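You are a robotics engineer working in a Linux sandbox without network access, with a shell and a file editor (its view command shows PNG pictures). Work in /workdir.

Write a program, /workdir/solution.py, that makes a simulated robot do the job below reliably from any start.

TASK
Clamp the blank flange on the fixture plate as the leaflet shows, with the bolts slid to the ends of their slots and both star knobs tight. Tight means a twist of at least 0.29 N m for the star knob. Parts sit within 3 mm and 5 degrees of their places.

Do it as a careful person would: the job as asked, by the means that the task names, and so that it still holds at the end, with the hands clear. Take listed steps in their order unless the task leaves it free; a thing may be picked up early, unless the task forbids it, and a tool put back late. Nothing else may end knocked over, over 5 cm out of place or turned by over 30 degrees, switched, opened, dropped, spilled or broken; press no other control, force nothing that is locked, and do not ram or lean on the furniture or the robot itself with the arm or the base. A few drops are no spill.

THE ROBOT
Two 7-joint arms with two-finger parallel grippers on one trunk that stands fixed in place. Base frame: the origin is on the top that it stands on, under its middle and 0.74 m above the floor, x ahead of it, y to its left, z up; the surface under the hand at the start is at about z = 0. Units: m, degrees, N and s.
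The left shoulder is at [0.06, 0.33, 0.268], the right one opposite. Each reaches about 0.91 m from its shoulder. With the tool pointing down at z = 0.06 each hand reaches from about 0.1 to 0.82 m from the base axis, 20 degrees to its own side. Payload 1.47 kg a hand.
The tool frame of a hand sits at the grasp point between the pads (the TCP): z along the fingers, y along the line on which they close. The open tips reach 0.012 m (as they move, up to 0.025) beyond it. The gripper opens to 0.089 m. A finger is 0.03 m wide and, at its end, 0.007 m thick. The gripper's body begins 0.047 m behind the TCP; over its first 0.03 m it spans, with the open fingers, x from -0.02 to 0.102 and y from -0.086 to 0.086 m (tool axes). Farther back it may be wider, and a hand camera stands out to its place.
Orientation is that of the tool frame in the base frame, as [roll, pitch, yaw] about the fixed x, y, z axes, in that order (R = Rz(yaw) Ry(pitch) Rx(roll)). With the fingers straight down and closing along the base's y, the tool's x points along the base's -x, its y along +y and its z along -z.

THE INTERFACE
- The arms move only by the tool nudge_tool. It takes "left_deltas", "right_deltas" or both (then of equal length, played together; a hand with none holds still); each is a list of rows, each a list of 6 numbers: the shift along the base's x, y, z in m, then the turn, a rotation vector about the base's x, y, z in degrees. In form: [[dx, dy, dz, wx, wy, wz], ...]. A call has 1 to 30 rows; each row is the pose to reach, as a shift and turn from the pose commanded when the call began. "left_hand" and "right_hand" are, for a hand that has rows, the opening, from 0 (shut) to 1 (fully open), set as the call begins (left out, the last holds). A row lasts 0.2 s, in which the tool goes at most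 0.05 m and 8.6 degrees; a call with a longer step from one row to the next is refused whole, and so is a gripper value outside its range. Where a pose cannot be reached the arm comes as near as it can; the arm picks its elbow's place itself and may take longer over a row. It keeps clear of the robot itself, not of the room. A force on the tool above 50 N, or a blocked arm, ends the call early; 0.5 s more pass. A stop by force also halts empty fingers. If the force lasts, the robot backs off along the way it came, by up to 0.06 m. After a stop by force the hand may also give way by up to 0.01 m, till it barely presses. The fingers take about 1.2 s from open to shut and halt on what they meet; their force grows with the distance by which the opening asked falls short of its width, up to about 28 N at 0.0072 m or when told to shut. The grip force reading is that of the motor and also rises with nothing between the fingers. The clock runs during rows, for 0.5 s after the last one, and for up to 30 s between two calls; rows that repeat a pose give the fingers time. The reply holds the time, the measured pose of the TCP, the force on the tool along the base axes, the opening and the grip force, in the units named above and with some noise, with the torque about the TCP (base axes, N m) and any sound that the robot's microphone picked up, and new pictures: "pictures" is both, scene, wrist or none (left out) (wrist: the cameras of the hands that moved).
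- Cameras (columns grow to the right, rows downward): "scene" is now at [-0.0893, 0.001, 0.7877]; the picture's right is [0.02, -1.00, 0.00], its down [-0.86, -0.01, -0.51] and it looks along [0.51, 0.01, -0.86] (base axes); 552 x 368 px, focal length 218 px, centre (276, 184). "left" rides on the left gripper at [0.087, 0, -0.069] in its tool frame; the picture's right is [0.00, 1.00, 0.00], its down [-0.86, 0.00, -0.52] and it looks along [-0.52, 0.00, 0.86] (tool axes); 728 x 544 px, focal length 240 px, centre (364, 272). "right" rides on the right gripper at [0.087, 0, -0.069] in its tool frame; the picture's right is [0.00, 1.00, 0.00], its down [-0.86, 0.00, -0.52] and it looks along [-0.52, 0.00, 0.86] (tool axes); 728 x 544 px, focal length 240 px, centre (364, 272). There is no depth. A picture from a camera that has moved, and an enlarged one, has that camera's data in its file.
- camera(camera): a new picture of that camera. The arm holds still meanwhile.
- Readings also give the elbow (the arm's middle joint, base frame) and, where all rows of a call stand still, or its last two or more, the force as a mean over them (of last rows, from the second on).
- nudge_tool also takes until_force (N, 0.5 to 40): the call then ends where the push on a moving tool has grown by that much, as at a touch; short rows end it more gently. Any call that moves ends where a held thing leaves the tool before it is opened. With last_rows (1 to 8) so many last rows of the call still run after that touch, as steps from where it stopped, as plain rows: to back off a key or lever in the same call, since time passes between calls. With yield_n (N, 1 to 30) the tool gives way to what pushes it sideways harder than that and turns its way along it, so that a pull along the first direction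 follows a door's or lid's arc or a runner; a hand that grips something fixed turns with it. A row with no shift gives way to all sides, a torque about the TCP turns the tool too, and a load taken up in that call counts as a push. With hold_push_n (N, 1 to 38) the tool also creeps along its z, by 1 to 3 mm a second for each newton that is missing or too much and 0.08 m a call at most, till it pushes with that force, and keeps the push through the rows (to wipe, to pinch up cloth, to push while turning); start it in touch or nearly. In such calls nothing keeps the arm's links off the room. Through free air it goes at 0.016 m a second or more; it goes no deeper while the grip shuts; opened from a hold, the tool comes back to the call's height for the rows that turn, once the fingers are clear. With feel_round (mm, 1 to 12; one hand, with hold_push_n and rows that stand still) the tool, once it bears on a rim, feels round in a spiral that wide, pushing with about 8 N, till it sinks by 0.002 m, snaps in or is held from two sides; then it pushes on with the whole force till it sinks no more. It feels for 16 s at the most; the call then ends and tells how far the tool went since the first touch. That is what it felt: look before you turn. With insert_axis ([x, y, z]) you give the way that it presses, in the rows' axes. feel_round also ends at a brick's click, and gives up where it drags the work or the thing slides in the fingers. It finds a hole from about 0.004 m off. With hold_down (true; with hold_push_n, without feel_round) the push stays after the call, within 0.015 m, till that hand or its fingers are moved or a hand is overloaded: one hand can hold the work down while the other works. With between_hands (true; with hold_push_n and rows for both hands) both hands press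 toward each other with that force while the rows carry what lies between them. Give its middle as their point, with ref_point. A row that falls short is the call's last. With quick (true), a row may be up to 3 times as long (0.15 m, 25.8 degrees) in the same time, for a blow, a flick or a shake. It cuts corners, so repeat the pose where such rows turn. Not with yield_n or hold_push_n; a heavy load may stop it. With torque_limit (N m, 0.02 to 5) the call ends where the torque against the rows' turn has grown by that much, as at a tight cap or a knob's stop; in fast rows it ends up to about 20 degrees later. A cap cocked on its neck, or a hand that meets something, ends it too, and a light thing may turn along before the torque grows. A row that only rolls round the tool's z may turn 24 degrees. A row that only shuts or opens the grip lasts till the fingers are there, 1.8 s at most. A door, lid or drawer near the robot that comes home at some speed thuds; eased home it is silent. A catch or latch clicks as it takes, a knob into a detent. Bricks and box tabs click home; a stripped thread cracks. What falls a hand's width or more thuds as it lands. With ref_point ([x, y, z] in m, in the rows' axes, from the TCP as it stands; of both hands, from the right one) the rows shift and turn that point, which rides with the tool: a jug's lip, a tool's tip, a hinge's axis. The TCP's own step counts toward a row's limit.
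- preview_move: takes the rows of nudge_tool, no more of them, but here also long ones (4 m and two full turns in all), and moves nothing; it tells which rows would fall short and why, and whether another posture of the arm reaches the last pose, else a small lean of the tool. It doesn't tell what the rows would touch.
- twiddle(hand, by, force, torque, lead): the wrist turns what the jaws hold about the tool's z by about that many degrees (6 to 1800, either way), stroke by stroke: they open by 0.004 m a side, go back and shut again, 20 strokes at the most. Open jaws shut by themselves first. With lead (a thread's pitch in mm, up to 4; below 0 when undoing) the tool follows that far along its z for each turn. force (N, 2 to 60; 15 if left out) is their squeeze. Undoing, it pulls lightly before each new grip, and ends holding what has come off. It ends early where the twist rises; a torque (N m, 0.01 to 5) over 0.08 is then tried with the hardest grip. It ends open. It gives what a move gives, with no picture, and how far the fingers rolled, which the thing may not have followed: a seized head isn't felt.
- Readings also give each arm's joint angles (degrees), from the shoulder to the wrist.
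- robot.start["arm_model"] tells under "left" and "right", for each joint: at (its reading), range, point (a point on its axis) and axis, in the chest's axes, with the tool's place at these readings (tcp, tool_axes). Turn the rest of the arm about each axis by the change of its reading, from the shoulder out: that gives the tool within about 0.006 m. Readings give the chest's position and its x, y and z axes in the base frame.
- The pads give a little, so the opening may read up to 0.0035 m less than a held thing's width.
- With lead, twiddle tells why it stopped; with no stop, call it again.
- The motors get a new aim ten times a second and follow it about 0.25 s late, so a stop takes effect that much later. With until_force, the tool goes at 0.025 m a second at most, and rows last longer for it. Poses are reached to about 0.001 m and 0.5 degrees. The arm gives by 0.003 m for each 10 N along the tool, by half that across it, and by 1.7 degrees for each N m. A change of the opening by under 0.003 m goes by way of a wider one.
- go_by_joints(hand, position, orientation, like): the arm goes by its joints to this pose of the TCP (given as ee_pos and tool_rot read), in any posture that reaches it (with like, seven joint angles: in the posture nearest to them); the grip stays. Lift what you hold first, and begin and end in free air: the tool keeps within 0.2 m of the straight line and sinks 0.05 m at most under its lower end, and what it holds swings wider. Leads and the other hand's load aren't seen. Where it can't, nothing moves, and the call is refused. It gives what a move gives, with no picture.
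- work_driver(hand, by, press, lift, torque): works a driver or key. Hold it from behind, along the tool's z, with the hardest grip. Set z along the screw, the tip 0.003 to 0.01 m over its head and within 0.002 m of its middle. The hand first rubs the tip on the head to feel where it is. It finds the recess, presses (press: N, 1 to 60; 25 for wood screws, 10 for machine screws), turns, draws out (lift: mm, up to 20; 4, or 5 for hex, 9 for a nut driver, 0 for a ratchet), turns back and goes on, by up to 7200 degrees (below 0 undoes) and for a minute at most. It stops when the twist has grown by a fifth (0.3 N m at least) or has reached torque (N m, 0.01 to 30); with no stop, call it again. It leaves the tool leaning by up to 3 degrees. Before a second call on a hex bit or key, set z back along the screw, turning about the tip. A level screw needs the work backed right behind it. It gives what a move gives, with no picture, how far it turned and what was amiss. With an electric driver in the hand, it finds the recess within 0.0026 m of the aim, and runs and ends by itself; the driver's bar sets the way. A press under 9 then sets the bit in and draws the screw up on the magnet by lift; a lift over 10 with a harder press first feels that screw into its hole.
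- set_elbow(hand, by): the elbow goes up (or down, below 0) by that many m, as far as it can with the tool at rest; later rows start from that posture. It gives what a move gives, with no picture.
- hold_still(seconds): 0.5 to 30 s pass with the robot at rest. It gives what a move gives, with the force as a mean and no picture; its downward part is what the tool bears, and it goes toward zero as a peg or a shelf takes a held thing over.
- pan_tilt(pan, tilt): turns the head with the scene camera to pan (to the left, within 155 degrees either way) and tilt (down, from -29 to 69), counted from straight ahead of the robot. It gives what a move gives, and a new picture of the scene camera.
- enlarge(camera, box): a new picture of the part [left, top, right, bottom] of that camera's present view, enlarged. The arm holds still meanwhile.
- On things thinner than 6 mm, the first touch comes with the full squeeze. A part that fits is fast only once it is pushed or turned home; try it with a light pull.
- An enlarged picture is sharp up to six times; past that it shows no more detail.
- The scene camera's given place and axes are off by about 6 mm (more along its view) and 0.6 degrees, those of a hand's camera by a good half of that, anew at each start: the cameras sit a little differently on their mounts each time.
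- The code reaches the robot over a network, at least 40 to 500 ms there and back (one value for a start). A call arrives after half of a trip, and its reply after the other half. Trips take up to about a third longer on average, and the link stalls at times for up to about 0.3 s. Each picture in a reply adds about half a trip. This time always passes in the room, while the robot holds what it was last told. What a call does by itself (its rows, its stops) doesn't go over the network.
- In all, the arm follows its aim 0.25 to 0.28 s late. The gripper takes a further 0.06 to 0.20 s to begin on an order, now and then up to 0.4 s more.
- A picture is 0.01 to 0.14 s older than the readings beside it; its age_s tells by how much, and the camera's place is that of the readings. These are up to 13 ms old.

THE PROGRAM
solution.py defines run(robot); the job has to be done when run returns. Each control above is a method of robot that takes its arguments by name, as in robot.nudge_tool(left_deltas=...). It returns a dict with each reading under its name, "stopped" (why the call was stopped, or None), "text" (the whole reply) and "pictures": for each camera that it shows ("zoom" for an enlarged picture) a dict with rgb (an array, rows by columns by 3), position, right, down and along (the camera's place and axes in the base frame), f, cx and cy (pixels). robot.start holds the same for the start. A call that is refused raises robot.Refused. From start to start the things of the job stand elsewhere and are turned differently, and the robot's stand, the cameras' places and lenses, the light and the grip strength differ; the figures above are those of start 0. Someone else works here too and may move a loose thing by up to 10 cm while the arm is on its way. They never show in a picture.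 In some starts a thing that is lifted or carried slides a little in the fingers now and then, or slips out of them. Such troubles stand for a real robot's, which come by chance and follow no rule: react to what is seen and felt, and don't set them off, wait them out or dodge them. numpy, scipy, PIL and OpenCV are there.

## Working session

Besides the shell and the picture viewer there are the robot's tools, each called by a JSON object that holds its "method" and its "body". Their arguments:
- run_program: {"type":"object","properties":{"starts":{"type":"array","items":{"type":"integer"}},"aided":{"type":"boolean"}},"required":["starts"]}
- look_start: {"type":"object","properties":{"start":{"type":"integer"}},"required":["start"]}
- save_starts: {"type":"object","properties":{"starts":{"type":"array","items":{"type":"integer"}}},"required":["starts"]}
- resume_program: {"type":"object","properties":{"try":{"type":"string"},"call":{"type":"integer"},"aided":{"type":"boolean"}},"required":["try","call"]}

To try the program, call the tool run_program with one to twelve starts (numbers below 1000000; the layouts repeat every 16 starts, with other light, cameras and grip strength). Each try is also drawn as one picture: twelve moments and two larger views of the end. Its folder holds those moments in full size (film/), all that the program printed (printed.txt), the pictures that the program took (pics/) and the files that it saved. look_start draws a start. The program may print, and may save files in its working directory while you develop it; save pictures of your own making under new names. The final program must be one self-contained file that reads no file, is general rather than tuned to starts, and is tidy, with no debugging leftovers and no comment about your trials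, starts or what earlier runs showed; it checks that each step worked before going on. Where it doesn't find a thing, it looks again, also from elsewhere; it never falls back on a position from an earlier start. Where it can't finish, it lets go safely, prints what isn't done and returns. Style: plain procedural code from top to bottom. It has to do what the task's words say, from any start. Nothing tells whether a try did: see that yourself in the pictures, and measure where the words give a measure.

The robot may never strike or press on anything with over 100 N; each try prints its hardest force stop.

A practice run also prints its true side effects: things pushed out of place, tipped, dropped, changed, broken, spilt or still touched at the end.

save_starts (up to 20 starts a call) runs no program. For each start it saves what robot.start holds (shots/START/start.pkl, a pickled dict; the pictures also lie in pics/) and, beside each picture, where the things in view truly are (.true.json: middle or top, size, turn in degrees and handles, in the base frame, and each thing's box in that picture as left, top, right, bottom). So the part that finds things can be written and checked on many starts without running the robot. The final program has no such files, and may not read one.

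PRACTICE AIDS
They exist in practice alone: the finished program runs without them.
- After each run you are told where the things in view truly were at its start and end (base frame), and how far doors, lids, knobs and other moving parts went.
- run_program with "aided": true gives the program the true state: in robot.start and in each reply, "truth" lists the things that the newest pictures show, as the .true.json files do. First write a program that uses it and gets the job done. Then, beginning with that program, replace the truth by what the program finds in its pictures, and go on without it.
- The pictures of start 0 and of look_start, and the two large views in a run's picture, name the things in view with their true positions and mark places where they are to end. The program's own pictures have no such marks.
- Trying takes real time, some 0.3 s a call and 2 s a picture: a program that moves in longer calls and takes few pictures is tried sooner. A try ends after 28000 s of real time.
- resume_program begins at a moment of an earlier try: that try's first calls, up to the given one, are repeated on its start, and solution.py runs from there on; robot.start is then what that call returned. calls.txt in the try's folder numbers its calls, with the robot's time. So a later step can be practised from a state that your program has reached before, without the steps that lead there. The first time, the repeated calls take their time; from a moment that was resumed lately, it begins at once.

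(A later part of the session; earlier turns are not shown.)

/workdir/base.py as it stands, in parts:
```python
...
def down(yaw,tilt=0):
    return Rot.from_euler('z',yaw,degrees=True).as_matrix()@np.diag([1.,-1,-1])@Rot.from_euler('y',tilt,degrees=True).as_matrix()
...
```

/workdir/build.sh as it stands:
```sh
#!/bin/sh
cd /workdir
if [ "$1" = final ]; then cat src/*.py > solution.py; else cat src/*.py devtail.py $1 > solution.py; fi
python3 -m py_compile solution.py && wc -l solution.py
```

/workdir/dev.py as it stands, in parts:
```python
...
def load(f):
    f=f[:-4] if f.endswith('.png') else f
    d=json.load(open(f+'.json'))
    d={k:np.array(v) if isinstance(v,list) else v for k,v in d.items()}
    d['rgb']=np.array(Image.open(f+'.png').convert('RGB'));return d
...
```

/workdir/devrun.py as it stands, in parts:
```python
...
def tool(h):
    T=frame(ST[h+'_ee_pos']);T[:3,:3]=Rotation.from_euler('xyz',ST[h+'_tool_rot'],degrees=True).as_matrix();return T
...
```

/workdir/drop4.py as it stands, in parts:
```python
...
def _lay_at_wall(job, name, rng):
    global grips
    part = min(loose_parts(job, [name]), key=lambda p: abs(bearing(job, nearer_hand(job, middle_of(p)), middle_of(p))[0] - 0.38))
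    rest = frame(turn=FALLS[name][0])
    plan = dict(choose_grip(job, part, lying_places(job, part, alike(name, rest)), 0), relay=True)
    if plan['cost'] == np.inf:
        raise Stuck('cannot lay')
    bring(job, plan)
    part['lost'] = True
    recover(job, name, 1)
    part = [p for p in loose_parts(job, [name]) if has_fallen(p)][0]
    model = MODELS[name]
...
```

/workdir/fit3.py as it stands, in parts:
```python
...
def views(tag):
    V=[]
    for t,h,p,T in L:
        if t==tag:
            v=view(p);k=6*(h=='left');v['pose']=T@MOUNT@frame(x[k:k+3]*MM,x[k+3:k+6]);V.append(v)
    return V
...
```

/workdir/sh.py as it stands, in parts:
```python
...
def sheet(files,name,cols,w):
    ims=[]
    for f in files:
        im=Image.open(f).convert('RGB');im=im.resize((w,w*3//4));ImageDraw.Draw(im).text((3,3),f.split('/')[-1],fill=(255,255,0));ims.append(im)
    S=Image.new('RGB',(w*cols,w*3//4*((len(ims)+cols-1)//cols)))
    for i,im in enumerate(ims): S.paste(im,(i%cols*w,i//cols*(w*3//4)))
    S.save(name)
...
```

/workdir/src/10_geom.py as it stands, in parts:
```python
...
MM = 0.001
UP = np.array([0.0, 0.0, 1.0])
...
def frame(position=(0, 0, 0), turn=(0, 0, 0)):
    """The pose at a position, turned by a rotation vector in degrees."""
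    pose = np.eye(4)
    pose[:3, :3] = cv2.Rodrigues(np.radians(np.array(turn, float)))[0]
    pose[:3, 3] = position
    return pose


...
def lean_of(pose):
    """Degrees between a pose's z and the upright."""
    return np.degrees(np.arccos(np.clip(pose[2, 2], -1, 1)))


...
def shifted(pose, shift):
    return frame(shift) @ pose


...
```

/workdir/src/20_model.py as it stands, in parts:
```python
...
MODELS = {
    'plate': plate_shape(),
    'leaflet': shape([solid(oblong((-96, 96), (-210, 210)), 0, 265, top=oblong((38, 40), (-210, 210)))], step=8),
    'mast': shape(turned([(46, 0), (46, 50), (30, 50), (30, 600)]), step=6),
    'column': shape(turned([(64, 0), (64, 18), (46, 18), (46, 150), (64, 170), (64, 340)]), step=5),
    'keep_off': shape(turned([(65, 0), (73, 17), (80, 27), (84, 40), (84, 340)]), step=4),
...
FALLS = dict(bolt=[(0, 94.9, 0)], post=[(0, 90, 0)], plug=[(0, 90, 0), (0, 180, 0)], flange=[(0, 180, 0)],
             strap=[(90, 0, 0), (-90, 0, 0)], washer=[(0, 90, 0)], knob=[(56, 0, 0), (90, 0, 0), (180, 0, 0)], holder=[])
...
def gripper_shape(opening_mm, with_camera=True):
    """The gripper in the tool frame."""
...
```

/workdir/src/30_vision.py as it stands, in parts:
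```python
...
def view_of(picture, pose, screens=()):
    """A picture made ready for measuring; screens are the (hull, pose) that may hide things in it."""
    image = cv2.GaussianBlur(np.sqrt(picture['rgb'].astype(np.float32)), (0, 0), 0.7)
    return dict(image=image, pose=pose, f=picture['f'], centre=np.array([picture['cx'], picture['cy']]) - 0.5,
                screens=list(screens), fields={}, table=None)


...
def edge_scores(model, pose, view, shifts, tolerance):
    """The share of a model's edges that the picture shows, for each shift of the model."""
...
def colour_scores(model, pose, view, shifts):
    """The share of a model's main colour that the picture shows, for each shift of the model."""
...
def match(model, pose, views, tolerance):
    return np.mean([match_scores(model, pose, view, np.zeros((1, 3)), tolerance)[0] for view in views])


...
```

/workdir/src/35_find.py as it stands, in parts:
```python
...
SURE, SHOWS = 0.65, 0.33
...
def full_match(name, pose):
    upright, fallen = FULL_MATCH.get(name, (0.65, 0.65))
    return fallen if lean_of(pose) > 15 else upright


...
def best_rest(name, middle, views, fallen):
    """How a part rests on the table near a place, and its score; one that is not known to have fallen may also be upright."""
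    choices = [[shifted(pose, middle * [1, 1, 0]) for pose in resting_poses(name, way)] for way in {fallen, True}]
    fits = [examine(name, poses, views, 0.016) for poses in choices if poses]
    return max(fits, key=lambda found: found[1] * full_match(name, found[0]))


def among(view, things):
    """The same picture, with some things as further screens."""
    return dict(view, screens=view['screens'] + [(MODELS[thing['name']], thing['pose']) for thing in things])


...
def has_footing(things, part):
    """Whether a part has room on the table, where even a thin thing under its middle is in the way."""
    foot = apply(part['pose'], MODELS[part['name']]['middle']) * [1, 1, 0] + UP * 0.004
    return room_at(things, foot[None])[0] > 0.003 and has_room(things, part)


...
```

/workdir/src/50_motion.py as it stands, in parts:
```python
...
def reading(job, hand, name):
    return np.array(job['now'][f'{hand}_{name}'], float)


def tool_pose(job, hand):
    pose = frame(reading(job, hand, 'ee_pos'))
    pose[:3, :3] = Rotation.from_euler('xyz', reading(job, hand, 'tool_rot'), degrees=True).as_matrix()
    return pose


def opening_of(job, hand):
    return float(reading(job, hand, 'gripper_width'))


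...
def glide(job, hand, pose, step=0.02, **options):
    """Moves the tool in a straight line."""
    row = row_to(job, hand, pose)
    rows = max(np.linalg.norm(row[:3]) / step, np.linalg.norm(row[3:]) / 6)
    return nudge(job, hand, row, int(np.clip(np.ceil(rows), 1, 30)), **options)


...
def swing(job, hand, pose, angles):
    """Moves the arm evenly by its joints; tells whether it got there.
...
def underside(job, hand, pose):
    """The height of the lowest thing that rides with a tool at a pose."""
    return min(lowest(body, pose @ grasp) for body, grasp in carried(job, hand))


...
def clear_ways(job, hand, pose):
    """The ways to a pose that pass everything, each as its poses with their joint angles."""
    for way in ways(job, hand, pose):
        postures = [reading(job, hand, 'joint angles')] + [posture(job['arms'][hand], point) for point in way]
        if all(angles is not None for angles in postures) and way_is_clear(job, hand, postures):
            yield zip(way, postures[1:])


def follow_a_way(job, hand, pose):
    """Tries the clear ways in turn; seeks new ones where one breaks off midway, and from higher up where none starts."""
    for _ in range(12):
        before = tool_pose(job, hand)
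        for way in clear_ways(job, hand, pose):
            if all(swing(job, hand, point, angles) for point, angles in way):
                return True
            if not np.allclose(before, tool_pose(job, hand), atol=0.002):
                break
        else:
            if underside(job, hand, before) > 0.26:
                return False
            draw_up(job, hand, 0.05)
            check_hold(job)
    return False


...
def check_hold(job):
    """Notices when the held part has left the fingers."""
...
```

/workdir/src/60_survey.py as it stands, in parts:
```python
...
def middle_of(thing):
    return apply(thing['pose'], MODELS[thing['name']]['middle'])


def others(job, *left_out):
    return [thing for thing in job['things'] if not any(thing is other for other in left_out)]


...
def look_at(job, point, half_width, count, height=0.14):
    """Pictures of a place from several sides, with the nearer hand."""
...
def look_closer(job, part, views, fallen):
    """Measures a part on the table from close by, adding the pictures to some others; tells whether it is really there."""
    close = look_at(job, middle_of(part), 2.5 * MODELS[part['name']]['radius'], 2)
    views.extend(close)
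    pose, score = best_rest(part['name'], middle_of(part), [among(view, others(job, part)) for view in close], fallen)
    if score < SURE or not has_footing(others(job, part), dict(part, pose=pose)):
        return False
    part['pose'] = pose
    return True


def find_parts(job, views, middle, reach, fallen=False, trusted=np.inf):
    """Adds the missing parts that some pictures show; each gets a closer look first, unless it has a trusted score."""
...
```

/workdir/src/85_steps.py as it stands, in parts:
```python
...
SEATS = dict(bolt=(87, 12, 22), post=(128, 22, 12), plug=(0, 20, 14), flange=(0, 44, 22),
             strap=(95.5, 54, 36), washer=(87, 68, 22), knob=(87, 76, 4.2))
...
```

View /workdir/runs/036_start4003/film.png

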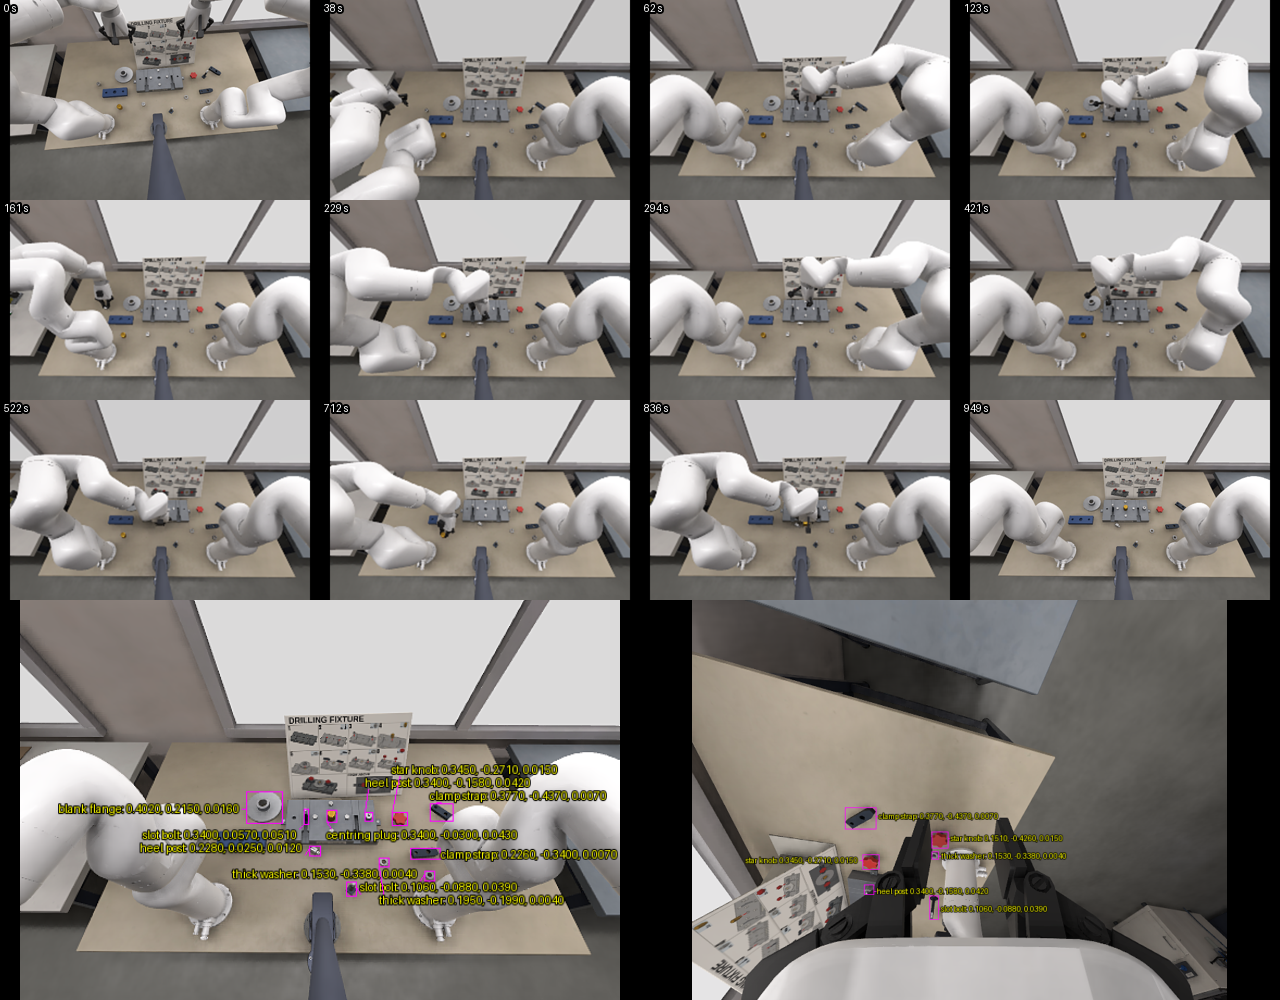

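```bash
cd /workdir && python3 - <<'EOF'
import pickle, numpy as np, glob
np.set_printoptions(precision=3, suppress=True, linewidth=220)
n=0; fs=[]
for f in sorted(glob.glob('runs/03[0-6]_*/log.pkl')+glob.glob('runs/02[4-9]_*/log.pkl')):
    if '036_start4003' in f: continue
    L=pickle.load(open(f,'rb'))
    for i,(name,kw,r) in enumerate(L):
        if name!='go_by_joints' or 'refused' in r: continue
        h=kw['hand']; F=np.array(r[h+'_contact_force']); n+=1
        push=np.linalg.norm(np.r_[F[:2],max(F[2],0)]); fs.append((push,F[2]))
        d=np.linalg.norm(np.array(r[h+'_ee_pos'])-kw['position'])
        if push>4 or r['stopped'] or d>0.004: print(f[5:-8],i,h,F,round(d*1000,1),r[h+'_ee_pos'],(r['stopped'] or '')[:110])
fs=np.array(fs); print(n, np.percentile(fs[:,0],[50,99,99.9]), fs[:,1].min())
EOF
grep "best_rest\|look_closer" runs/036_start4003/debug.txt | head -8;  grep "best_rest\|look_closer" runs/036_start4000/debug.txt | sed -n 7,10p; cat sh.py; ls runs/036_start4003/pics | head -80 | tr '\n' ' '
```

```text
024_start280 349 left [0.3 0.7 0.8] 18.5 [0.2125, 0.5413, 0.1217] stopped (left hand): the held thing left the tool; the commanded pose is now the measured one
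025_start1021 251 right [0.7 0.6 1.6] 90.6 [0.3563, -0.1718, 0.0496] stopped (right hand): the held thing left the tool; the commanded pose is now the measured one
025_start1023 313 right [-0.8 -0.6 -0.1] 1.1 [0.1796, 0.0374, 0.1245] stopped (right hand): the held thing left the tool; the commanded pose is now the measured one
026_start1020 203 right [-1.1  0.3  0.8] 1.1 [0.3614, -0.5255, 0.3263] stopped (right hand): the held thing left the tool; the commanded pose is now the measured one
027_start1031 135 right [-0.8  0.2 -0.3] 352.7 [0.1212, -0.0951, 0.1663] stopped (right hand): the held thing left the tool; the commanded pose is now the measured one
027_start1037 193 left [ 1.  -0.2  1.1] 196.1 [0.5405, 0.35, 0.0679] stopped (left hand): the held thing left the tool; the commanded pose is now the measured one
027_start1037 426 left [0.3 0.  0.3] 0.4 [0.4219, 0.4352, 0.1615] stopped (left hand): the held thing left the tool; the commanded pose is now the measured one
028_start2053 212 right [ 0.4 -0.3  0.4] 1.2 [0.3408, 0.1663, 0.1225] stopped (right hand): the held thing left the tool; the commanded pose is now the measured one
029_start3008 333 right [ 0.2 -1.1 -0.3] 9.9 [0.3315, 0.0662, 0.1318] stopped (right hand): the held thing left the tool; the commanded pose is now the measured one
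029_start3013 369 right [-0.3  0.4 -0.5] 21.4 [0.2827, 0.0492, 0.1187] stopped (right hand): the held thing left the tool; the commanded pose is now the measured one
031_start3101 101 right [ 0.2  2.4 14.4] 7.0 [0.4462, -0.4496, 0.0613] 
031_start3101 102 right [-0.4  0.5 15.2] 6.9 [0.4463, -0.4495, 0.0612] 
031_start3101 103 right [ 0.2  1.  15.2] 6.9 [0.4463, -0.4495, 0.0612] 
031_start3101 105 right [0.3 2.2 6. ] 3.0 [0.4453, -0.4489, 0.0574] 
031_start3106 305 left [ 0.1 -0.2 -0.9] 52.0 [0.1753, 0.6463, 0.0947] stopped (left hand): the held thing left the tool; the commanded pose is now the measured one
031_start3111 217 left [-0.4  0.4  0.8] 0.7 [0.6244, 0.2857, 0.1273] stopped (left hand): the held thing left the tool; the commanded pose is now the measured one
031_start3111 536 right [1.9 1.  1. ] 94.3 [0.363, -0.4822, 0.0581] stopped (right hand): the held thing left the tool; the commanded pose is now the measured one
031_start3116 434 left [ 0.1 -0.2 -0.1] 11.5 [0.3014, 0.3581, 0.1338] stopped (left hand): the held thing left the tool; the commanded pose is now the measured one
035_start5010 464 right [ 0.5 -0.1  0. ] 0.5 [0.2586, -0.11, 0.1328] stopped (right hand): the held thing left the tool; the commanded pose is now the measured one
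035_start5015 118 right [-0.5  0.7 -0.2] 83.7 [0.2568, -0.0997, 0.1447] stopped (right hand): the held thing left the tool; the commanded pose is now the measured one
9159 [0.671 1.628 2.048] -5.8
[110] best_rest 1.07
[110] look_closer True post [0.5404 0.4499 0.0116] err [ 0.4 -0.1 -0.4] yaw 0.3 tilt 90.0/90
[167] best_rest 0.55
[167] look_closer False post [0.2423 0.0078 0.0116] err [ 0.3 -0.2 -0.4] yaw -0.3 tilt 90.0/90
[216] best_rest 0.53
[216] look_closer False post [0.2422 0.0078 0.0116] err [ 0.2 -0.2 -0.4] yaw -0.2 tilt 90.0/90
[273] best_rest 1.05
[273] look_closer True post [0.4601 0.4908 0.0116] err [ 0.1 -0.2 -0.4] yaw -0.2 tilt 90.0/90
[149] best_rest 0.64
[149] look_closer False post [ 0.2416 -0.0485  0.0116] err [-0.4  0.5 -0.4] yaw -0.4 tilt 90.0/90
[181] best_rest 0.85
[181] look_closer True post [ 0.2417 -0.0482  0.0116] err [-0.3  0.8 -0.4] yaw 0.2 tilt 90.0/90
from PIL import Image,ImageDraw
import glob,sys
def sheet(files,name,cols,w):
    ims=[]
    for f in files:
        im=Image.open(f).convert('RGB');im=im.resize((w,w*3//4));ImageDraw.Draw(im).text((3,3),f.split('/')[-1],fill=(255,255,0));ims.append(im)
    S=Image.new('RGB',(w*cols,w*3//4*((len(ims)+cols-1)//cols)))
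    for i,im in enumerate(ims): S.paste(im,(i%cols*w,i//cols*(w*3//4)))
    S.save(name)
if __name__=='__main__':
    F=sorted(glob.glob(sys.argv[1]+'/pics/*zoom.png'),key=lambda f:int(f.split('/')[-1].split('_')[0]))
    sheet(F[int(sys.argv[2]):int(sys.argv[3])],'pics/a.png',int(sys.argv[4]),int(sys.argv[5]))
000_left.json 000_left.png 000_right.json 000_right.png 000_scene.json 000_scene.png 007_scene.json 007_scene.png 012_left.json 012_left.png 014_left.json 014_left.png 017_left.json 017_left.png 019_left.json 019_left.png 022_left.json 022_left.png 024_left.json 024_left.png 026_left.json 026_left.png 029_left.json 029_left.png 031_left.json 031_left.png 033_left.json 033_left.png 041_right.json 041_right.png 044_right.json 044_right.png 046_right.json 046_right.png 049_right.json 049_right.png 051_right.json 051_right.png 054_right.json 054_right.png 056_right.json 056_right.png 058_right.json 058_right.png 061_right.json 061_right.png 063_right.json 063_right.png 068_zoom.json 068_zoom.png 075_zoom.json 075_zoom.png 080_zoom.json 080_zoom.png 092_zoom.json 092_zoom.png 102_zoom.json 102_zoom.png 109_zoom.json 109_zoom.png 113_zoom.json 113_zoom.png 121_zoom.json 121_zoom.png 124_zoom.json 124_zoom.png 126_zoom.json 126_zoom.png 129_zoom.json 129_zoom.png 131_zoom.json 131_zoom.png 136_zoom.json 136_zoom.png 143_zoom.json 143_zoom.png 147_zoom.json 147_zoom.png 155_zoom.json 155_zoom.png 
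```

```bash
cd /workdir && python3 - <<'EOF'
import pickle, glob
from sh import sheet
L=pickle.load(open('runs/036_start4003/log.pkl','rb'))
idx=[i for i,(n,kw,r) in enumerate(L) if n=='enlarge']
F=sorted(glob.glob('runs/036_start4003/pics/*zoom.png'),key=lambda f:int(f.split('/')[-1].split('_')[0]))
print(len(idx),len(F))
sel=[f for i,f in zip(idx,F) if 127<i<=167 or 484<i<=493]
print(sel, [i for i in idx if 127<i<=167 or 484<i<=493])
sheet(sel,'pics/a.png',4,400)
EOF
sed -n 95,110p runs/031_start3101/calls.txt | cut -c1-160; grep "^\[9[0-9]\]\|^\[10[0-9]\]" runs/031_start3101/debug.txt | cut -c1-200
```

```text
99 99
['runs/036_start4003/pics/155_zoom.png', 'runs/036_start4003/pics/157_zoom.png', 'runs/036_start4003/pics/160_zoom.png', 'runs/036_start4003/pics/193_zoom.png', 'runs/036_start4003/pics/195_zoom.png', 'runs/036_start4003/pics/533_zoom.png', 'runs/036_start4003/pics/535_zoom.png', 'runs/036_start4003/pics/540_zoom.png'] [131, 133, 135, 165, 167, 487, 489, 493]
95 268.8 s nudge_tool
96 268.9 s enlarge
97 273.4 s go_by_joints
98 275.4 s go_by_joints
99 277.9 s go_by_joints
100 281.1 s go_by_joints
101 282.2 s go_by_joints
102 283.0 s go_by_joints
103 283.9 s go_by_joints
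104 285.1 s go_by_joints
105 286.2 s go_by_joints
106 288.4 s nudge_tool
107 289.9 s nudge_tool
108 291.3 s nudge_tool
109 292.3 s go_by_joints
110 293.7 s nudge_tool
[93] feel_down z 0.024 F [-0.2  0.7  0.1] True
[94] take width 0.0279 z 0.0249 F [ 0.3 -0.2  3.6]
[96] measure_hold change [ 0.1 -0.2  1. ] [-0.  -0.3 -0. ] err [-0.2 -0.3 -0. ] yaw -0.5 tilt 0.3/0
[108] DROPPED strap [-74.   0.   0.] from 0.051
```

View /workdir/pics/a.png

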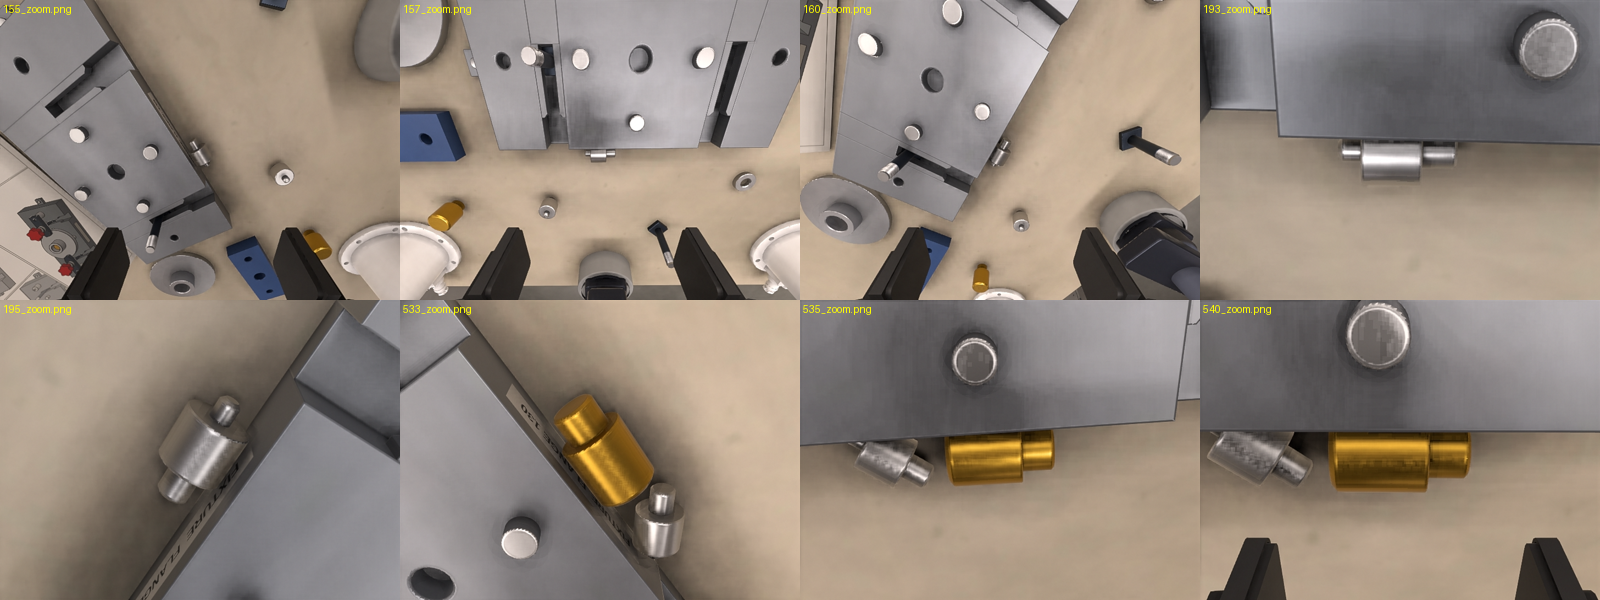

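```bash
cd /workdir && python3 - <<'EOF'
import glob,re,numpy as np
rows=[]
for f in sorted(glob.glob('runs/0[23]*/debug.txt')):
    if int(f[5:8])<27: continue
    last=None
    for l in open(f):
        m=re.search(r'best_rest ([-\d.]+)',l)
        if m: last=float(m[1])
        m=re.search(r'look_closer (\w+) (\w+) \[.*?\](?: err \[(.*?)\].*tilt (.*))?',l)
        if m and last is not None:
            e=np.linalg.norm([float(x) for x in m[3].split()][:2]) if m[3] else None
            rows.append((m[2],last,e,f[5:-10],m[4]))
for name in sorted({r[0] for r in rows}):
    print(name,'true',sorted(r[1] for r in rows if r[0]==name and r[2] is not None and r[2]<20))
    print(name,'false',sorted(r[1] for r in rows if r[0]==name and r[2] is not None and r[2]>=20))
    print(name,'unknown',sorted(r[1] for r in rows if r[0]==name and r[2] is None))
EOF
cat core.py data.py rp.py
```

```text
bolt true [1.12, 1.17]
bolt false []
bolt unknown []
flange true [1.19]
flange false []
flange unknown []
knob true [1.16, 1.56]
knob false []
knob unknown []
plug true [0.74, 0.75, 0.81, 0.88, 0.9, 0.91, 0.91, 0.94, 0.95, 0.96, 0.96, 0.99, 1.0, 1.08]
plug false []
plug unknown []
post true [0.53, 0.55, 0.64, 0.85, 0.94, 0.96, 1.0, 1.02, 1.02, 1.04, 1.05, 1.06, 1.07, 1.08, 1.08, 1.09, 1.1, 1.15, 1.16, 1.17, 1.2, 1.21]
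post false [0.24, 0.24, 0.26, 0.26, 0.28, 0.29, 0.38, 0.43, 0.66]
post unknown []
strap true [1.17, 1.23]
strap false []
strap unknown []
washer true [1.45]
washer false []
washer unknown []
import glob,json,pickle,time,sys
from PIL import Image
for _f in sorted(glob.glob('/workdir/src/*.py')): exec(compile(open(_f).read(),_f,'exec'))
np.set_printoptions(precision=4,suppress=True,linewidth=170)
def picpose(p):
    T=frame(p['position']);U,_,V=np.linalg.svd(np.c_[p['right'],p['down'],p['along']]);T[:3,:3]=U@V;return T
def rgb_of(v): return np.clip(v['image']**2,0,255).astype(np.uint8)
def overlay(v,items,scale=1,im=None):
    im=cv2.resize(rgb_of(v),None,fx=scale,fy=scale,interpolation=cv2.INTER_CUBIC) if im is None else im
    for m,pose,*c in items:
        e=unhidden(m,pose,v,facing_edges(m,pose,v))
        for u in (project(v,apply(pose,e[:,:3]))+0.5)*scale-0.5: cv2.circle(im,(int(round(u[0])),int(round(u[1]))),1 if scale*v['f']>600 else 0,c[0] if c else (0,255,0),-1)
    return im
def wire(v,body,pose,im,scale=1,col=(255,255,0)):
    C=body['corners'].reshape(-1,8,3)
    for c in C:
        for a,b in [(i,(i+1)%4) for i in range(4)]+[(4+i,4+(i+1)%4) for i in range(4)]+[(i,i+4) for i in range(4)]:
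            P=apply(pose,np.linspace(c[a],c[b],20));P=P[apply(inverse(v['pose']),P)[:,2]>0.01]
            if len(P)>1: cv2.polylines(im,[(project(v,P)*scale).clip(-5000,5000).astype(np.int32)],False,col,1)
    return im
def sheet(ims,cols,name='/workdir/pics/m.png',w=None):
    if w: ims=[cv2.resize(i,(w,int(w*ims[0].shape[0]/ims[0].shape[1])),interpolation=cv2.INTER_AREA) for i in ims]
    ims=list(ims)+[np.zeros_like(ims[0])]*(-len(ims)%cols)
    Image.fromarray(np.concatenate([np.concatenate(ims[i:i+cols],1) for i in range(0,len(ims),cols)])).save(name)
from core import *
def run_views(d):
    """views (nominal mounts), scene view and truth from a dev run folder"""
    log=pickle.load(open(d+'/log.pkl','rb'));files=sorted(f for f in glob.glob(d+'/pics/*.png') if not f.split('/')[-1].startswith('000'))
    now={};views=[];truth={};scene=None;k=0
    for n,(name,kw,r) in enumerate(log):
        now.update(r)
        for t in r.get('truth') or []: truth.setdefault((t['name'],tuple(np.round(t['centre'],2))),t)
        if name=='start':start=r;continue
        for cam,p in (r.get('pictures') or {}).items():
            p=dict(p,rgb=np.array(Image.open(files[k]).convert('RGB')));k+=1
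            if cam=='scene': scene=scene_view(p);continue
            h=kw.get('camera',cam);job=dict(now=now);tool=tool_pose(job,h)
            v=dict(view_of(p,tool@MOUNT,[(gripper_shape(round(opening_of(job,h)/MM),with_camera=False),tool)]),hand=h,tool=tool,call=n,truth=r.get('truth'),file=files[k-1])
            views.append(v)
    return dict(views=views,scene=scene,truth=list(truth.values()),start=start,log=log)
RUNS=sorted(glob.glob('/workdir/runs/01[56]_start*'),key=lambda d:int(d.split('start')[1]))
NAMES={'centring plug':'plug','blank flange':'flange','heel post':'post','slot bolt':'bolt','clamp strap':'strap','thick washer':'washer','star knob':'knob','pin holder':'holder'}
def true_things(truth):
    out=[]
    for t in truth:
        if t['name'] in NAMES:
            n=NAMES[t['name']];out.append(dict(name=n,pose=frame((*t['centre'][:2],0),(0,0,t['yaw']+{'strap':180,'holder':90}.get(n,0)))))
    return out
def printed_poses(d):
    out=[]
    for l in open(d+'/printed.txt').read().split('\n')[:2]:
        txt=l.replace('[',' ').replace(']',' ').split();out.append(frame([float(x) for x in txt[1:4]],(0,0,float(txt[4]))))
    return out
def calibrated(d):
    D=run_views(d);P,M,leaf=pickle.load(open('/workdir/cal16.pkl','rb'))[d]
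    for v in D['views']: v['pose']=v['tool']@M[v['hand']]
    arms={h:arm_model(D['start'],h) for h in HANDS}
    D['fixed']=[dict(name='mast',pose=frame())]+[dict(name='column',pose=frame(a['shoulder']*[1,1,0])) for a in arms.values()]+[dict(name='plate',pose=P),dict(name='leaflet',pose=leaf)]
    D['true']=true_things(D['truth']);D['plate']=P;D['arms']=arms;D['mounts']=M
    return D
def zooms(d):
    """all enlarged hand views of a full dev run, with calibrated mounts; each with the nearest true part to the picture's middle"""
    log=pickle.load(open(d+'/log.pkl','rb'));snaps=pickle.load(open(d+'/snap.pkl','rb'))
    files=sorted(f for f in glob.glob(d+'/pics/*.png') if not f.split('/')[-1].startswith('000'))
    now={};k=0;out=[]
    for n,(name,kw,r) in enumerate(log):
        now.update(r)
        if name=='start':continue
        for cam,p in (r.get('pictures') or {}).items():
            k+=1
            if cam!='zoom' or n<=snaps[0][0]:continue
            sn=[s for s in snaps if s[0]<n][-1];job=pickle.loads(sn[2]);job['now']=now
            h=kw['camera'];tool=tool_pose(job,h);w=opening_of(job,h)
            def load(p=p,f=files[k-1],tool=tool,job=job,h=h,w=w):
                return dict(view_of(dict(p,rgb=np.array(Image.open(f).convert('RGB'))),tool@job['mounts'][h],[(gripper_shape(round(w/MM),with_camera=False),tool)]),hand=h,tool=tool,**job['tints'][h])
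            part=sn[1][0];T=[t for t in r.get('truth') or [] if NAMES.get(t['name'])==part]
            if not T:continue
            t=min(T,key=lambda t:np.linalg.norm(t['centre']-tool[:3,3]))
            if np.linalg.norm(t['centre']-tool[:3,3])>0.15:continue
            pose=frame(t['centre'],(0,0,t['yaw']+180*(part=='strap')))@frame(-MODELS[part]['middle'])
            kind='held' if w<width_of(part)+0.004 else 'seat' if pose[2,3]>0.006 else 'rest'
            things=[x for x in job['things'] if x['name']!=part or any(x is y for y in job['seated'].values())]
            out.append(dict(run=d,call=n,name=part,side=sn[1][1],kind=kind,pose=pose,tilt=t['tilt'],load=load,tool=tool,things=things,job=job,file=files[k-1]))
    return out
def job_at(d,call):
    log=pickle.load(open(d+'/log.pkl','rb'));snaps=pickle.load(open(d+'/snap.pkl','rb'))
    sn=[s for s in snaps if s[0]<=call][-1];job=pickle.loads(sn[2]);now={}
    for name,kw,r in log[:call+1]: now.update(r)
    job['now']=now;return job,sn[1]
from data import *
ARMS=job_at('runs/032_start4001',60)[0]['arms']
def files_of(d): return sorted((f for f in glob.glob(d+'/pics/*.png') if not f.split('/')[-1].startswith('000')),key=lambda f:int(f.split('/')[-1].split('_')[0]))
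def num(f): return int(f.split('/')[-1].split('_')[0])
def load(f,hand=None,job=None,opening=89):
    p=dict(json.load(open(f[:-4]+'.json')),rgb=np.array(Image.open(f).convert('RGB')))
    if 'scene' in f.split('/')[-1]: return scene_view(p)
    tool=picpose(p)@inverse(MOUNT);hand=hand or f[:-4].split('_')[-1]
    v=dict(view_of(p,tool@(job['mounts'][hand] if job else MOUNT),[(gripper_shape(opening,with_camera=False),tool)]),hand=hand,tool=tool,n=num(f))
    return dict(v,**job['tints'][hand]) if job else v
def surveyed(d):
    """job (without parts) and survey views of any run folder"""
    import os
    F=files_of(d);first=next(i for i,f in enumerate(F) if 'zoom' in f)
    cache=f'/tmp/sv_{d.split("/")[-1]}.pkl'
    if not os.path.exists(cache):
        job=dict(arms=ARMS,things=[dict(name='mast',pose=frame())]+[dict(name='column',pose=frame(a['shoulder']*[1,1,0])) for a in ARMS.values()],seated={},tints={})
        view=load([f for f in F if 'scene' in f][-1])
        plate,_=find_standing('plate',view,[(0.35,y,0) for y in np.linspace(-0.4,0.4,5)],(0.16,0.1),range(-20,21,4))
        leaflet,_=find_standing('leaflet',view,[apply(plate,(0.3,y,0)) for y in np.linspace(-0.3,0.3,5)],(0.16,0.08),range(-32,33,4))
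        job['plate'],job['leaflet']=dict(name='plate',pose=plate),dict(name='leaflet',pose=leaflet);job['things']+=[job['plate'],job['leaflet']]
        views=[load(f) for f in F[:first] if 'scene' not in f][:20]
        job['plate']['pose'],job['mounts'],score=calibrate(plate,views)
        for h in HANDS:
            own=[v for v in views if v['hand']==h]
            for v in own: v['pose']=v['tool']@job['mounts'][h]
            job['tints'][h]=dict(table=table_colour([among(v,job['things']) for v in own],job['plate']['pose']))
        measure_leaflet(job,views);pickle.dump(job,open(cache,'wb'))
    job=pickle.load(open(cache,'rb'))
    return job,[load(f,job=job) for f in [f for f in F[:first] if 'scene' not in f][:20]]
```

```bash
cd /workdir && cat > t67.py <<'EOF'
from data import *
import re
def views_of(d,calls):
    log=pickle.load(open(d+'/log.pkl','rb'))
    files=sorted((f for f in glob.glob(d+'/pics/*.png') if not f.split('/')[-1].startswith('000')),key=lambda f:int(f.split('/')[-1].split('_')[0]))
    snaps=pickle.load(open(d+'/snap.pkl','rb'));job=pickle.loads(snaps[0][2])
    now={};k=0;out={}
    for n,(name,kw,r) in enumerate(log):
        now.update(r)
        if name=='start':continue
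        for cam,p in (r.get('pictures') or {}).items():
            k+=1
            if n in calls:
                job['now']=now;h=kw['camera'];tool=tool_pose(job,h);w=opening_of(job,h)
                out[n]=dict(view_of(dict(p,rgb=np.array(Image.open(files[k-1]).convert('RGB'))),tool@job['mounts'][h],[(gripper_shape(round(w/MM),with_camera=False),tool)]),hand=h,tool=tool,**job['tints'][h])
    return job,out,log
if __name__=='__main__':
  for d in sorted(glob.glob('runs/036_*')+glob.glob('runs/035_*')):
    if not glob.glob(d+'/pics/*zoom.png'): continue
    log=pickle.load(open(d+'/log.pkl','rb'));Z=[i for i,(n,_,_) in enumerate(log) if n=='enlarge']
    for l in open(d+'/debug.txt'):
        m=re.search(r'\[(\d+)\] look_closer (\w+) (\w+) \[(.*?)\](?: err \[(.*?)\])?',l)
        if not m or m[3]!='post': continue
        c=int(m[1]);cs=[z for z in Z if z<=c][-2:];job,V,_=views_of(d,cs)
        fixed=[t for t in job['things'] if t['name'] not in SEATS]
        V=[among(v,fixed) for v in V.values()]
        pose,s=best_rest(m[3],np.array(m[4].split(),float),V,False)
        M=MODELS[m[3]];z=np.zeros((1,3))
        print(d[5:],c,m[2],m[3],'err',round(np.linalg.norm(np.array(m[5].split(),float)[:2])),f'{s:.2f} lean {lean_of(pose):.0f}','edge',[round(edge_scores(M,pose,v,z,0.002)[0],2) for v in V],'fine',[round(edge_scores(M,pose,v,z,0.0008)[0],2) for v in V],'col',[round(colour_scores(M,pose,v,z)[0],2) for v in V],flush=True)
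EOF
OMP_NUM_THREADS=1 python3 t67.py 2>&1 | sed 's/np.float64//g'
```

```text
036_start4000 108 False post err 209 0.23 lean 0 edge [(0.24), (-0.07)] fine [(0.17), (-0.03)] col [(0.9), (0.0)]
036_start4000 113 False post err 185 0.29 lean 0 edge [(0.31), (-0.08)] fine [(0.16), (-0.01)] col [(0.84), (0.0)]
036_start4000 118 True post err 1 1.10 lean 90 edge [(0.32), (0.43)] fine [(0.46), (0.47)] col [(0.82), (0.86)]
036_start4000 149 False post err 1 0.64 lean 90 edge [(0.37), (0.1)] fine [(0.53), (0.44)] col [(0.75), (0.74)]
036_start4000 181 True post err 1 0.85 lean 90 edge [(0.14), (0.46)] fine [(0.43), (0.55)] col [(0.84), (0.78)]
036_start4000 215 False post err 187 0.66 lean 0 edge [(-0.19), (0.79)] fine [(-0.07), (0.62)] col [(0.09), (0.74)]
036_start4000 220 True post err 2 1.05 lean 90 edge [(0.33), (0.44)] fine [(0.44), (0.43)] col [(0.77), (0.75)]
036_start4000 285 False post err 209 0.26 lean 0 edge [(0.23), (0.01)] fine [(0.13), (0.04)] col [(0.95), (0.01)]
036_start4000 290 True post err 1 1.08 lean 90 edge [(0.32), (0.41)] fine [(0.45), (0.48)] col [(0.83), (0.87)]
036_start4000 320 True post err 0 0.94 lean 90 edge [(0.32), (0.33)] fine [(0.5), (0.53)] col [(0.83), (0.8)]
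036_start4000 350 False post err 209 0.24 lean 0 edge [(0.23), (-0.02)] fine [(0.13), (0.02)] col [(0.91), (0.0)]
036_start4000 355 True post err 1 1.06 lean 90 edge [(0.32), (0.41)] fine [(0.45), (0.46)] col [(0.79), (0.86)]
036_start4001 110 True post err 1 1.04 lean 90 edge [(0.4), (0.31)] fine [(0.49), (0.42)] col [(0.86), (0.81)]
036_start4001 127 True post err 1 1.20 lean 90 edge [(0.35), (0.43)] fine [(0.51), (0.55)] col [(0.95), (0.84)]
036_start4001 199 False post err 233 0.38 lean 0 edge [(0.36), (-0.1)] fine [(0.3), (-0.06)] col [(0.99), (0.0)]
036_start4001 204 True post err 1 1.02 lean 90 edge [(0.39), (0.31)] fine [(0.47), (0.42)] col [(0.86), (0.82)]
036_start4003 110 True post err 0 0.98 lean 90 edge [(0.44), (0.33)] fine [(0.42), (0.32)] col [(0.65), (0.71)]
036_start4003 167 False post err 0 0.55 lean 90 edge [(0.06), (0.37)] fine [(0.45), (0.52)] col [(0.85), (0.66)]
036_start4003 216 False post err 0 0.53 lean 90 edge [(0.04), (0.37)] fine [(0.23), (0.52)] col [(0.82), (0.67)]
036_start4003 273 True post err 0 1.05 lean 90 edge [(0.41), (0.36)] fine [(0.55), (0.5)] col [(0.75), (0.74)]
036_start4003 400 False post err 343 0.44 lean 90 edge [(0.29), (0.04)] fine [(0.31), (0.02)] col [(0.85), (0.0)]
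036_start4003 405 True post err 1 1.02 lean 90 edge [(0.4), (0.36)] fine [(0.55), (0.51)] col [(0.75), (0.74)]
036_start4006 110 True post err 1 1.22 lean 90 edge [(0.43), (0.38)] fine [(0.46), (0.49)] col [(0.83), (0.92)]
036_start4006 142 True post err 1 1.09 lean 90 edge [(0.43), (0.31)] fine [(0.54), (0.53)] col [(0.9), (0.79)]
036_start4006 173 False post err 204 0.28 lean 0 edge [(0.23), (0.06)] fine [(0.13), (0.02)] col [(0.98), (0.0)]
036_start4006 178 True post err 1 1.17 lean 90 edge [(0.41), (0.37)] fine [(0.46), (0.48)] col [(0.83), (0.91)]
036_start4006 250 True post err 1 1.17 lean 90 edge [(0.42), (0.36)] fine [(0.45), (0.47)] col [(0.83), (0.88)]
036_start4006 282 True post err 1 1.08 lean 90 edge [(0.42), (0.31)] fine [(0.54), (0.54)] col [(0.9), (0.8)]
036_start4006 313 False post err 199 0.26 lean 0 edge [(0.23), (-0.01)] fine [(0.17), (0.0)] col [(1.0), (0.0)]
036_start4006 318 True post err 0 1.15 lean 90 edge [(0.4), (0.37)] fine [(0.44), (0.46)] col [(0.84), (0.91)]
```

```bash
cd /workdir && cat > t68.py <<'EOF'
from t67 import *
R={}
z=np.zeros((1,3))
for d in sorted(glob.glob('runs/036_*')+glob.glob('runs/035_*')):
    if not glob.glob(d+'/pics/*zoom.png'): print('no pics',d); continue
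    log=pickle.load(open(d+'/log.pkl','rb'));Z=[i for i,(n,_,_) in enumerate(log) if n=='enlarge']
    for l in open(d+'/debug.txt'):
        m=re.search(r'\[(\d+)\] look_closer (\w+) (\w+) \[(.*?)\](?: err \[(.*?)\])?',l)
        if not m or m[3]=='post': continue
        c=int(m[1]);cs=[z for z in Z if z<=c][-2:];job,V,_=views_of(d,cs)
        fixed=[t for t in job['things'] if t['name'] not in SEATS]
        V=[among(v,fixed) for v in V.values()]
        pose,s=best_rest(m[3],np.array(m[4].split(),float),V,False);M=MODELS[m[3]]
        print(d[5:],c,m[2],m[3],f'{s:.2f} lean {lean_of(pose):.0f}','fine',[round(edge_scores(M,pose,v,z,0.0008)[0],2) for v in V],flush=True)
EOF
OMP_NUM_THREADS=1 python3 t68.py 2>&1 | sed 's/np.float64//g'
```

```text
no pics runs/035_start5009
no pics runs/035_start5010
no pics runs/035_start5015
no pics runs/035_start5025
036_start4000 409 True plug 0.96 lean 90 fine [(0.66), (0.72)]
036_start4000 439 True plug 0.74 lean 90 fine [(0.61), (0.73)]
036_start4000 456 True plug 0.75 lean 90 fine [(0.62), (0.73)]
036_start4000 486 True plug 0.95 lean 90 fine [(0.7), (0.66)]
036_start4001 260 True plug 0.88 lean 90 fine [(0.67), (0.62)]
036_start4001 291 True plug 0.90 lean 90 fine [(0.65), (0.69)]
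036_start4001 321 True plug 0.94 lean 90 fine [(0.7), (0.57)]
036_start4003 459 True plug 0.91 lean 90 fine [(0.63), (0.55)]
036_start4003 489 True plug 0.91 lean 90 fine [(0.69), (0.74)]
036_start4003 506 True plug 0.91 lean 90 fine [(0.68), (0.75)]
036_start4003 548 True plug 0.99 lean 90 fine [(0.72), (0.66)]
036_start4006 373 True plug 1.08 lean 90 fine [(0.74), (0.73)]
036_start4006 404 True plug 0.96 lean 90 fine [(0.71), (0.71)]
036_start4006 434 True plug 0.99 lean 90 fine [(0.75), (0.7)]
```

```bash
cd /workdir && cat ed.py && cat > e.py <<'EOF'
import re
p='src/60_survey.py';s=open(p).read()
old=s[s.index("    close = look_at(job, middle_of(part), 2.5"):s.index("    part['pose'] = pose\n    return True\n\n\ndef find_parts")]
new='''    name, model = part['name'], MODELS[part['name']]
    close = look_at(job, middle_of(part), 2.5 * model['radius'], 2)
    views.extend(close)
    close = [among(view, others(job, part)) for view in close]
    pose, score = best_rest(name, middle_of(part), close, fallen)
    if close:
        score = max(score, match(model, pose, close, 0.0008) / full_match(name, pose))
    if score < SURE or not has_footing(others(job, part), dict(part, pose=pose)):
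        return False
'''
open(p,'w').write(s.replace(old,new))
p='src/50_motion.py';s=open(p).read()
old=s[s.index("def follow_a_way"):s.index("        else:\n            if underside(job, hand, before) > 0.26")]
new='''def has_bumped(job, hand):
    """Whether the last move has run into something; a load only pulls the tool down."""
    push = np.maximum(reading(job, hand, 'contact_force'), (-np.inf, -np.inf, 0))
    return job['now']['stopped'] is not None or np.linalg.norm(push) > 5


def follow_a_way(job, hand, pose):
    """Tries the clear ways in turn; seeks new ones where one breaks off midway, and from higher up where none starts.

    Where the tool meets something unseen, it backs off and gives up."""
    for _ in range(12):
        before = tool_pose(job, hand)
        for way in clear_ways(job, hand, pose):
            if all(swing(job, hand, point, angles) for point, angles in way):
                return True
            moved = not np.allclose(before, tool_pose(job, hand), atol=0.002)
            if moved and has_bumped(job, hand):
                glide(job, hand, shifted(tool_pose(job, hand), UP * 0.05))
                check_hold(job)
                return False
            if moved:
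                break
'''
open(p,'w').write(s.replace(old,new))
EOF
python3 e.py; git diff --no-index old/src_036 src | head -80
# hook: allow bolt laying by dropping from a tilt, and keep a deliberate bump test
python3 - <<'EOF'
s=open('/workdir/drop4.py').read()
s=s.replace("rest = frame(turn=FALLS[name][0])","rest = frame(turn=(0, 50 if name == 'bolt' else 90, 0))")
open('/workdir/drop4.py','w').write(s)
EOF
./build.sh drop4.py
```

```text
def sub(p,*pairs):
    p='/workdir/'+p;s=open(p).read()
    for a,b in pairs:
        assert s.count(a)==1,(p,a,s.count(a))
        s=s.replace(a,b)
    open(p,'w').write(s)
def between(p,a,b,new):
    p='/workdir/'+p;s=open(p).read();i=s.index(a);j=s.index(b,i) if b else len(s)
    open(p,'w').write(s[:i]+new+s[j:])
2011 solution.pybash: git: command not found
```

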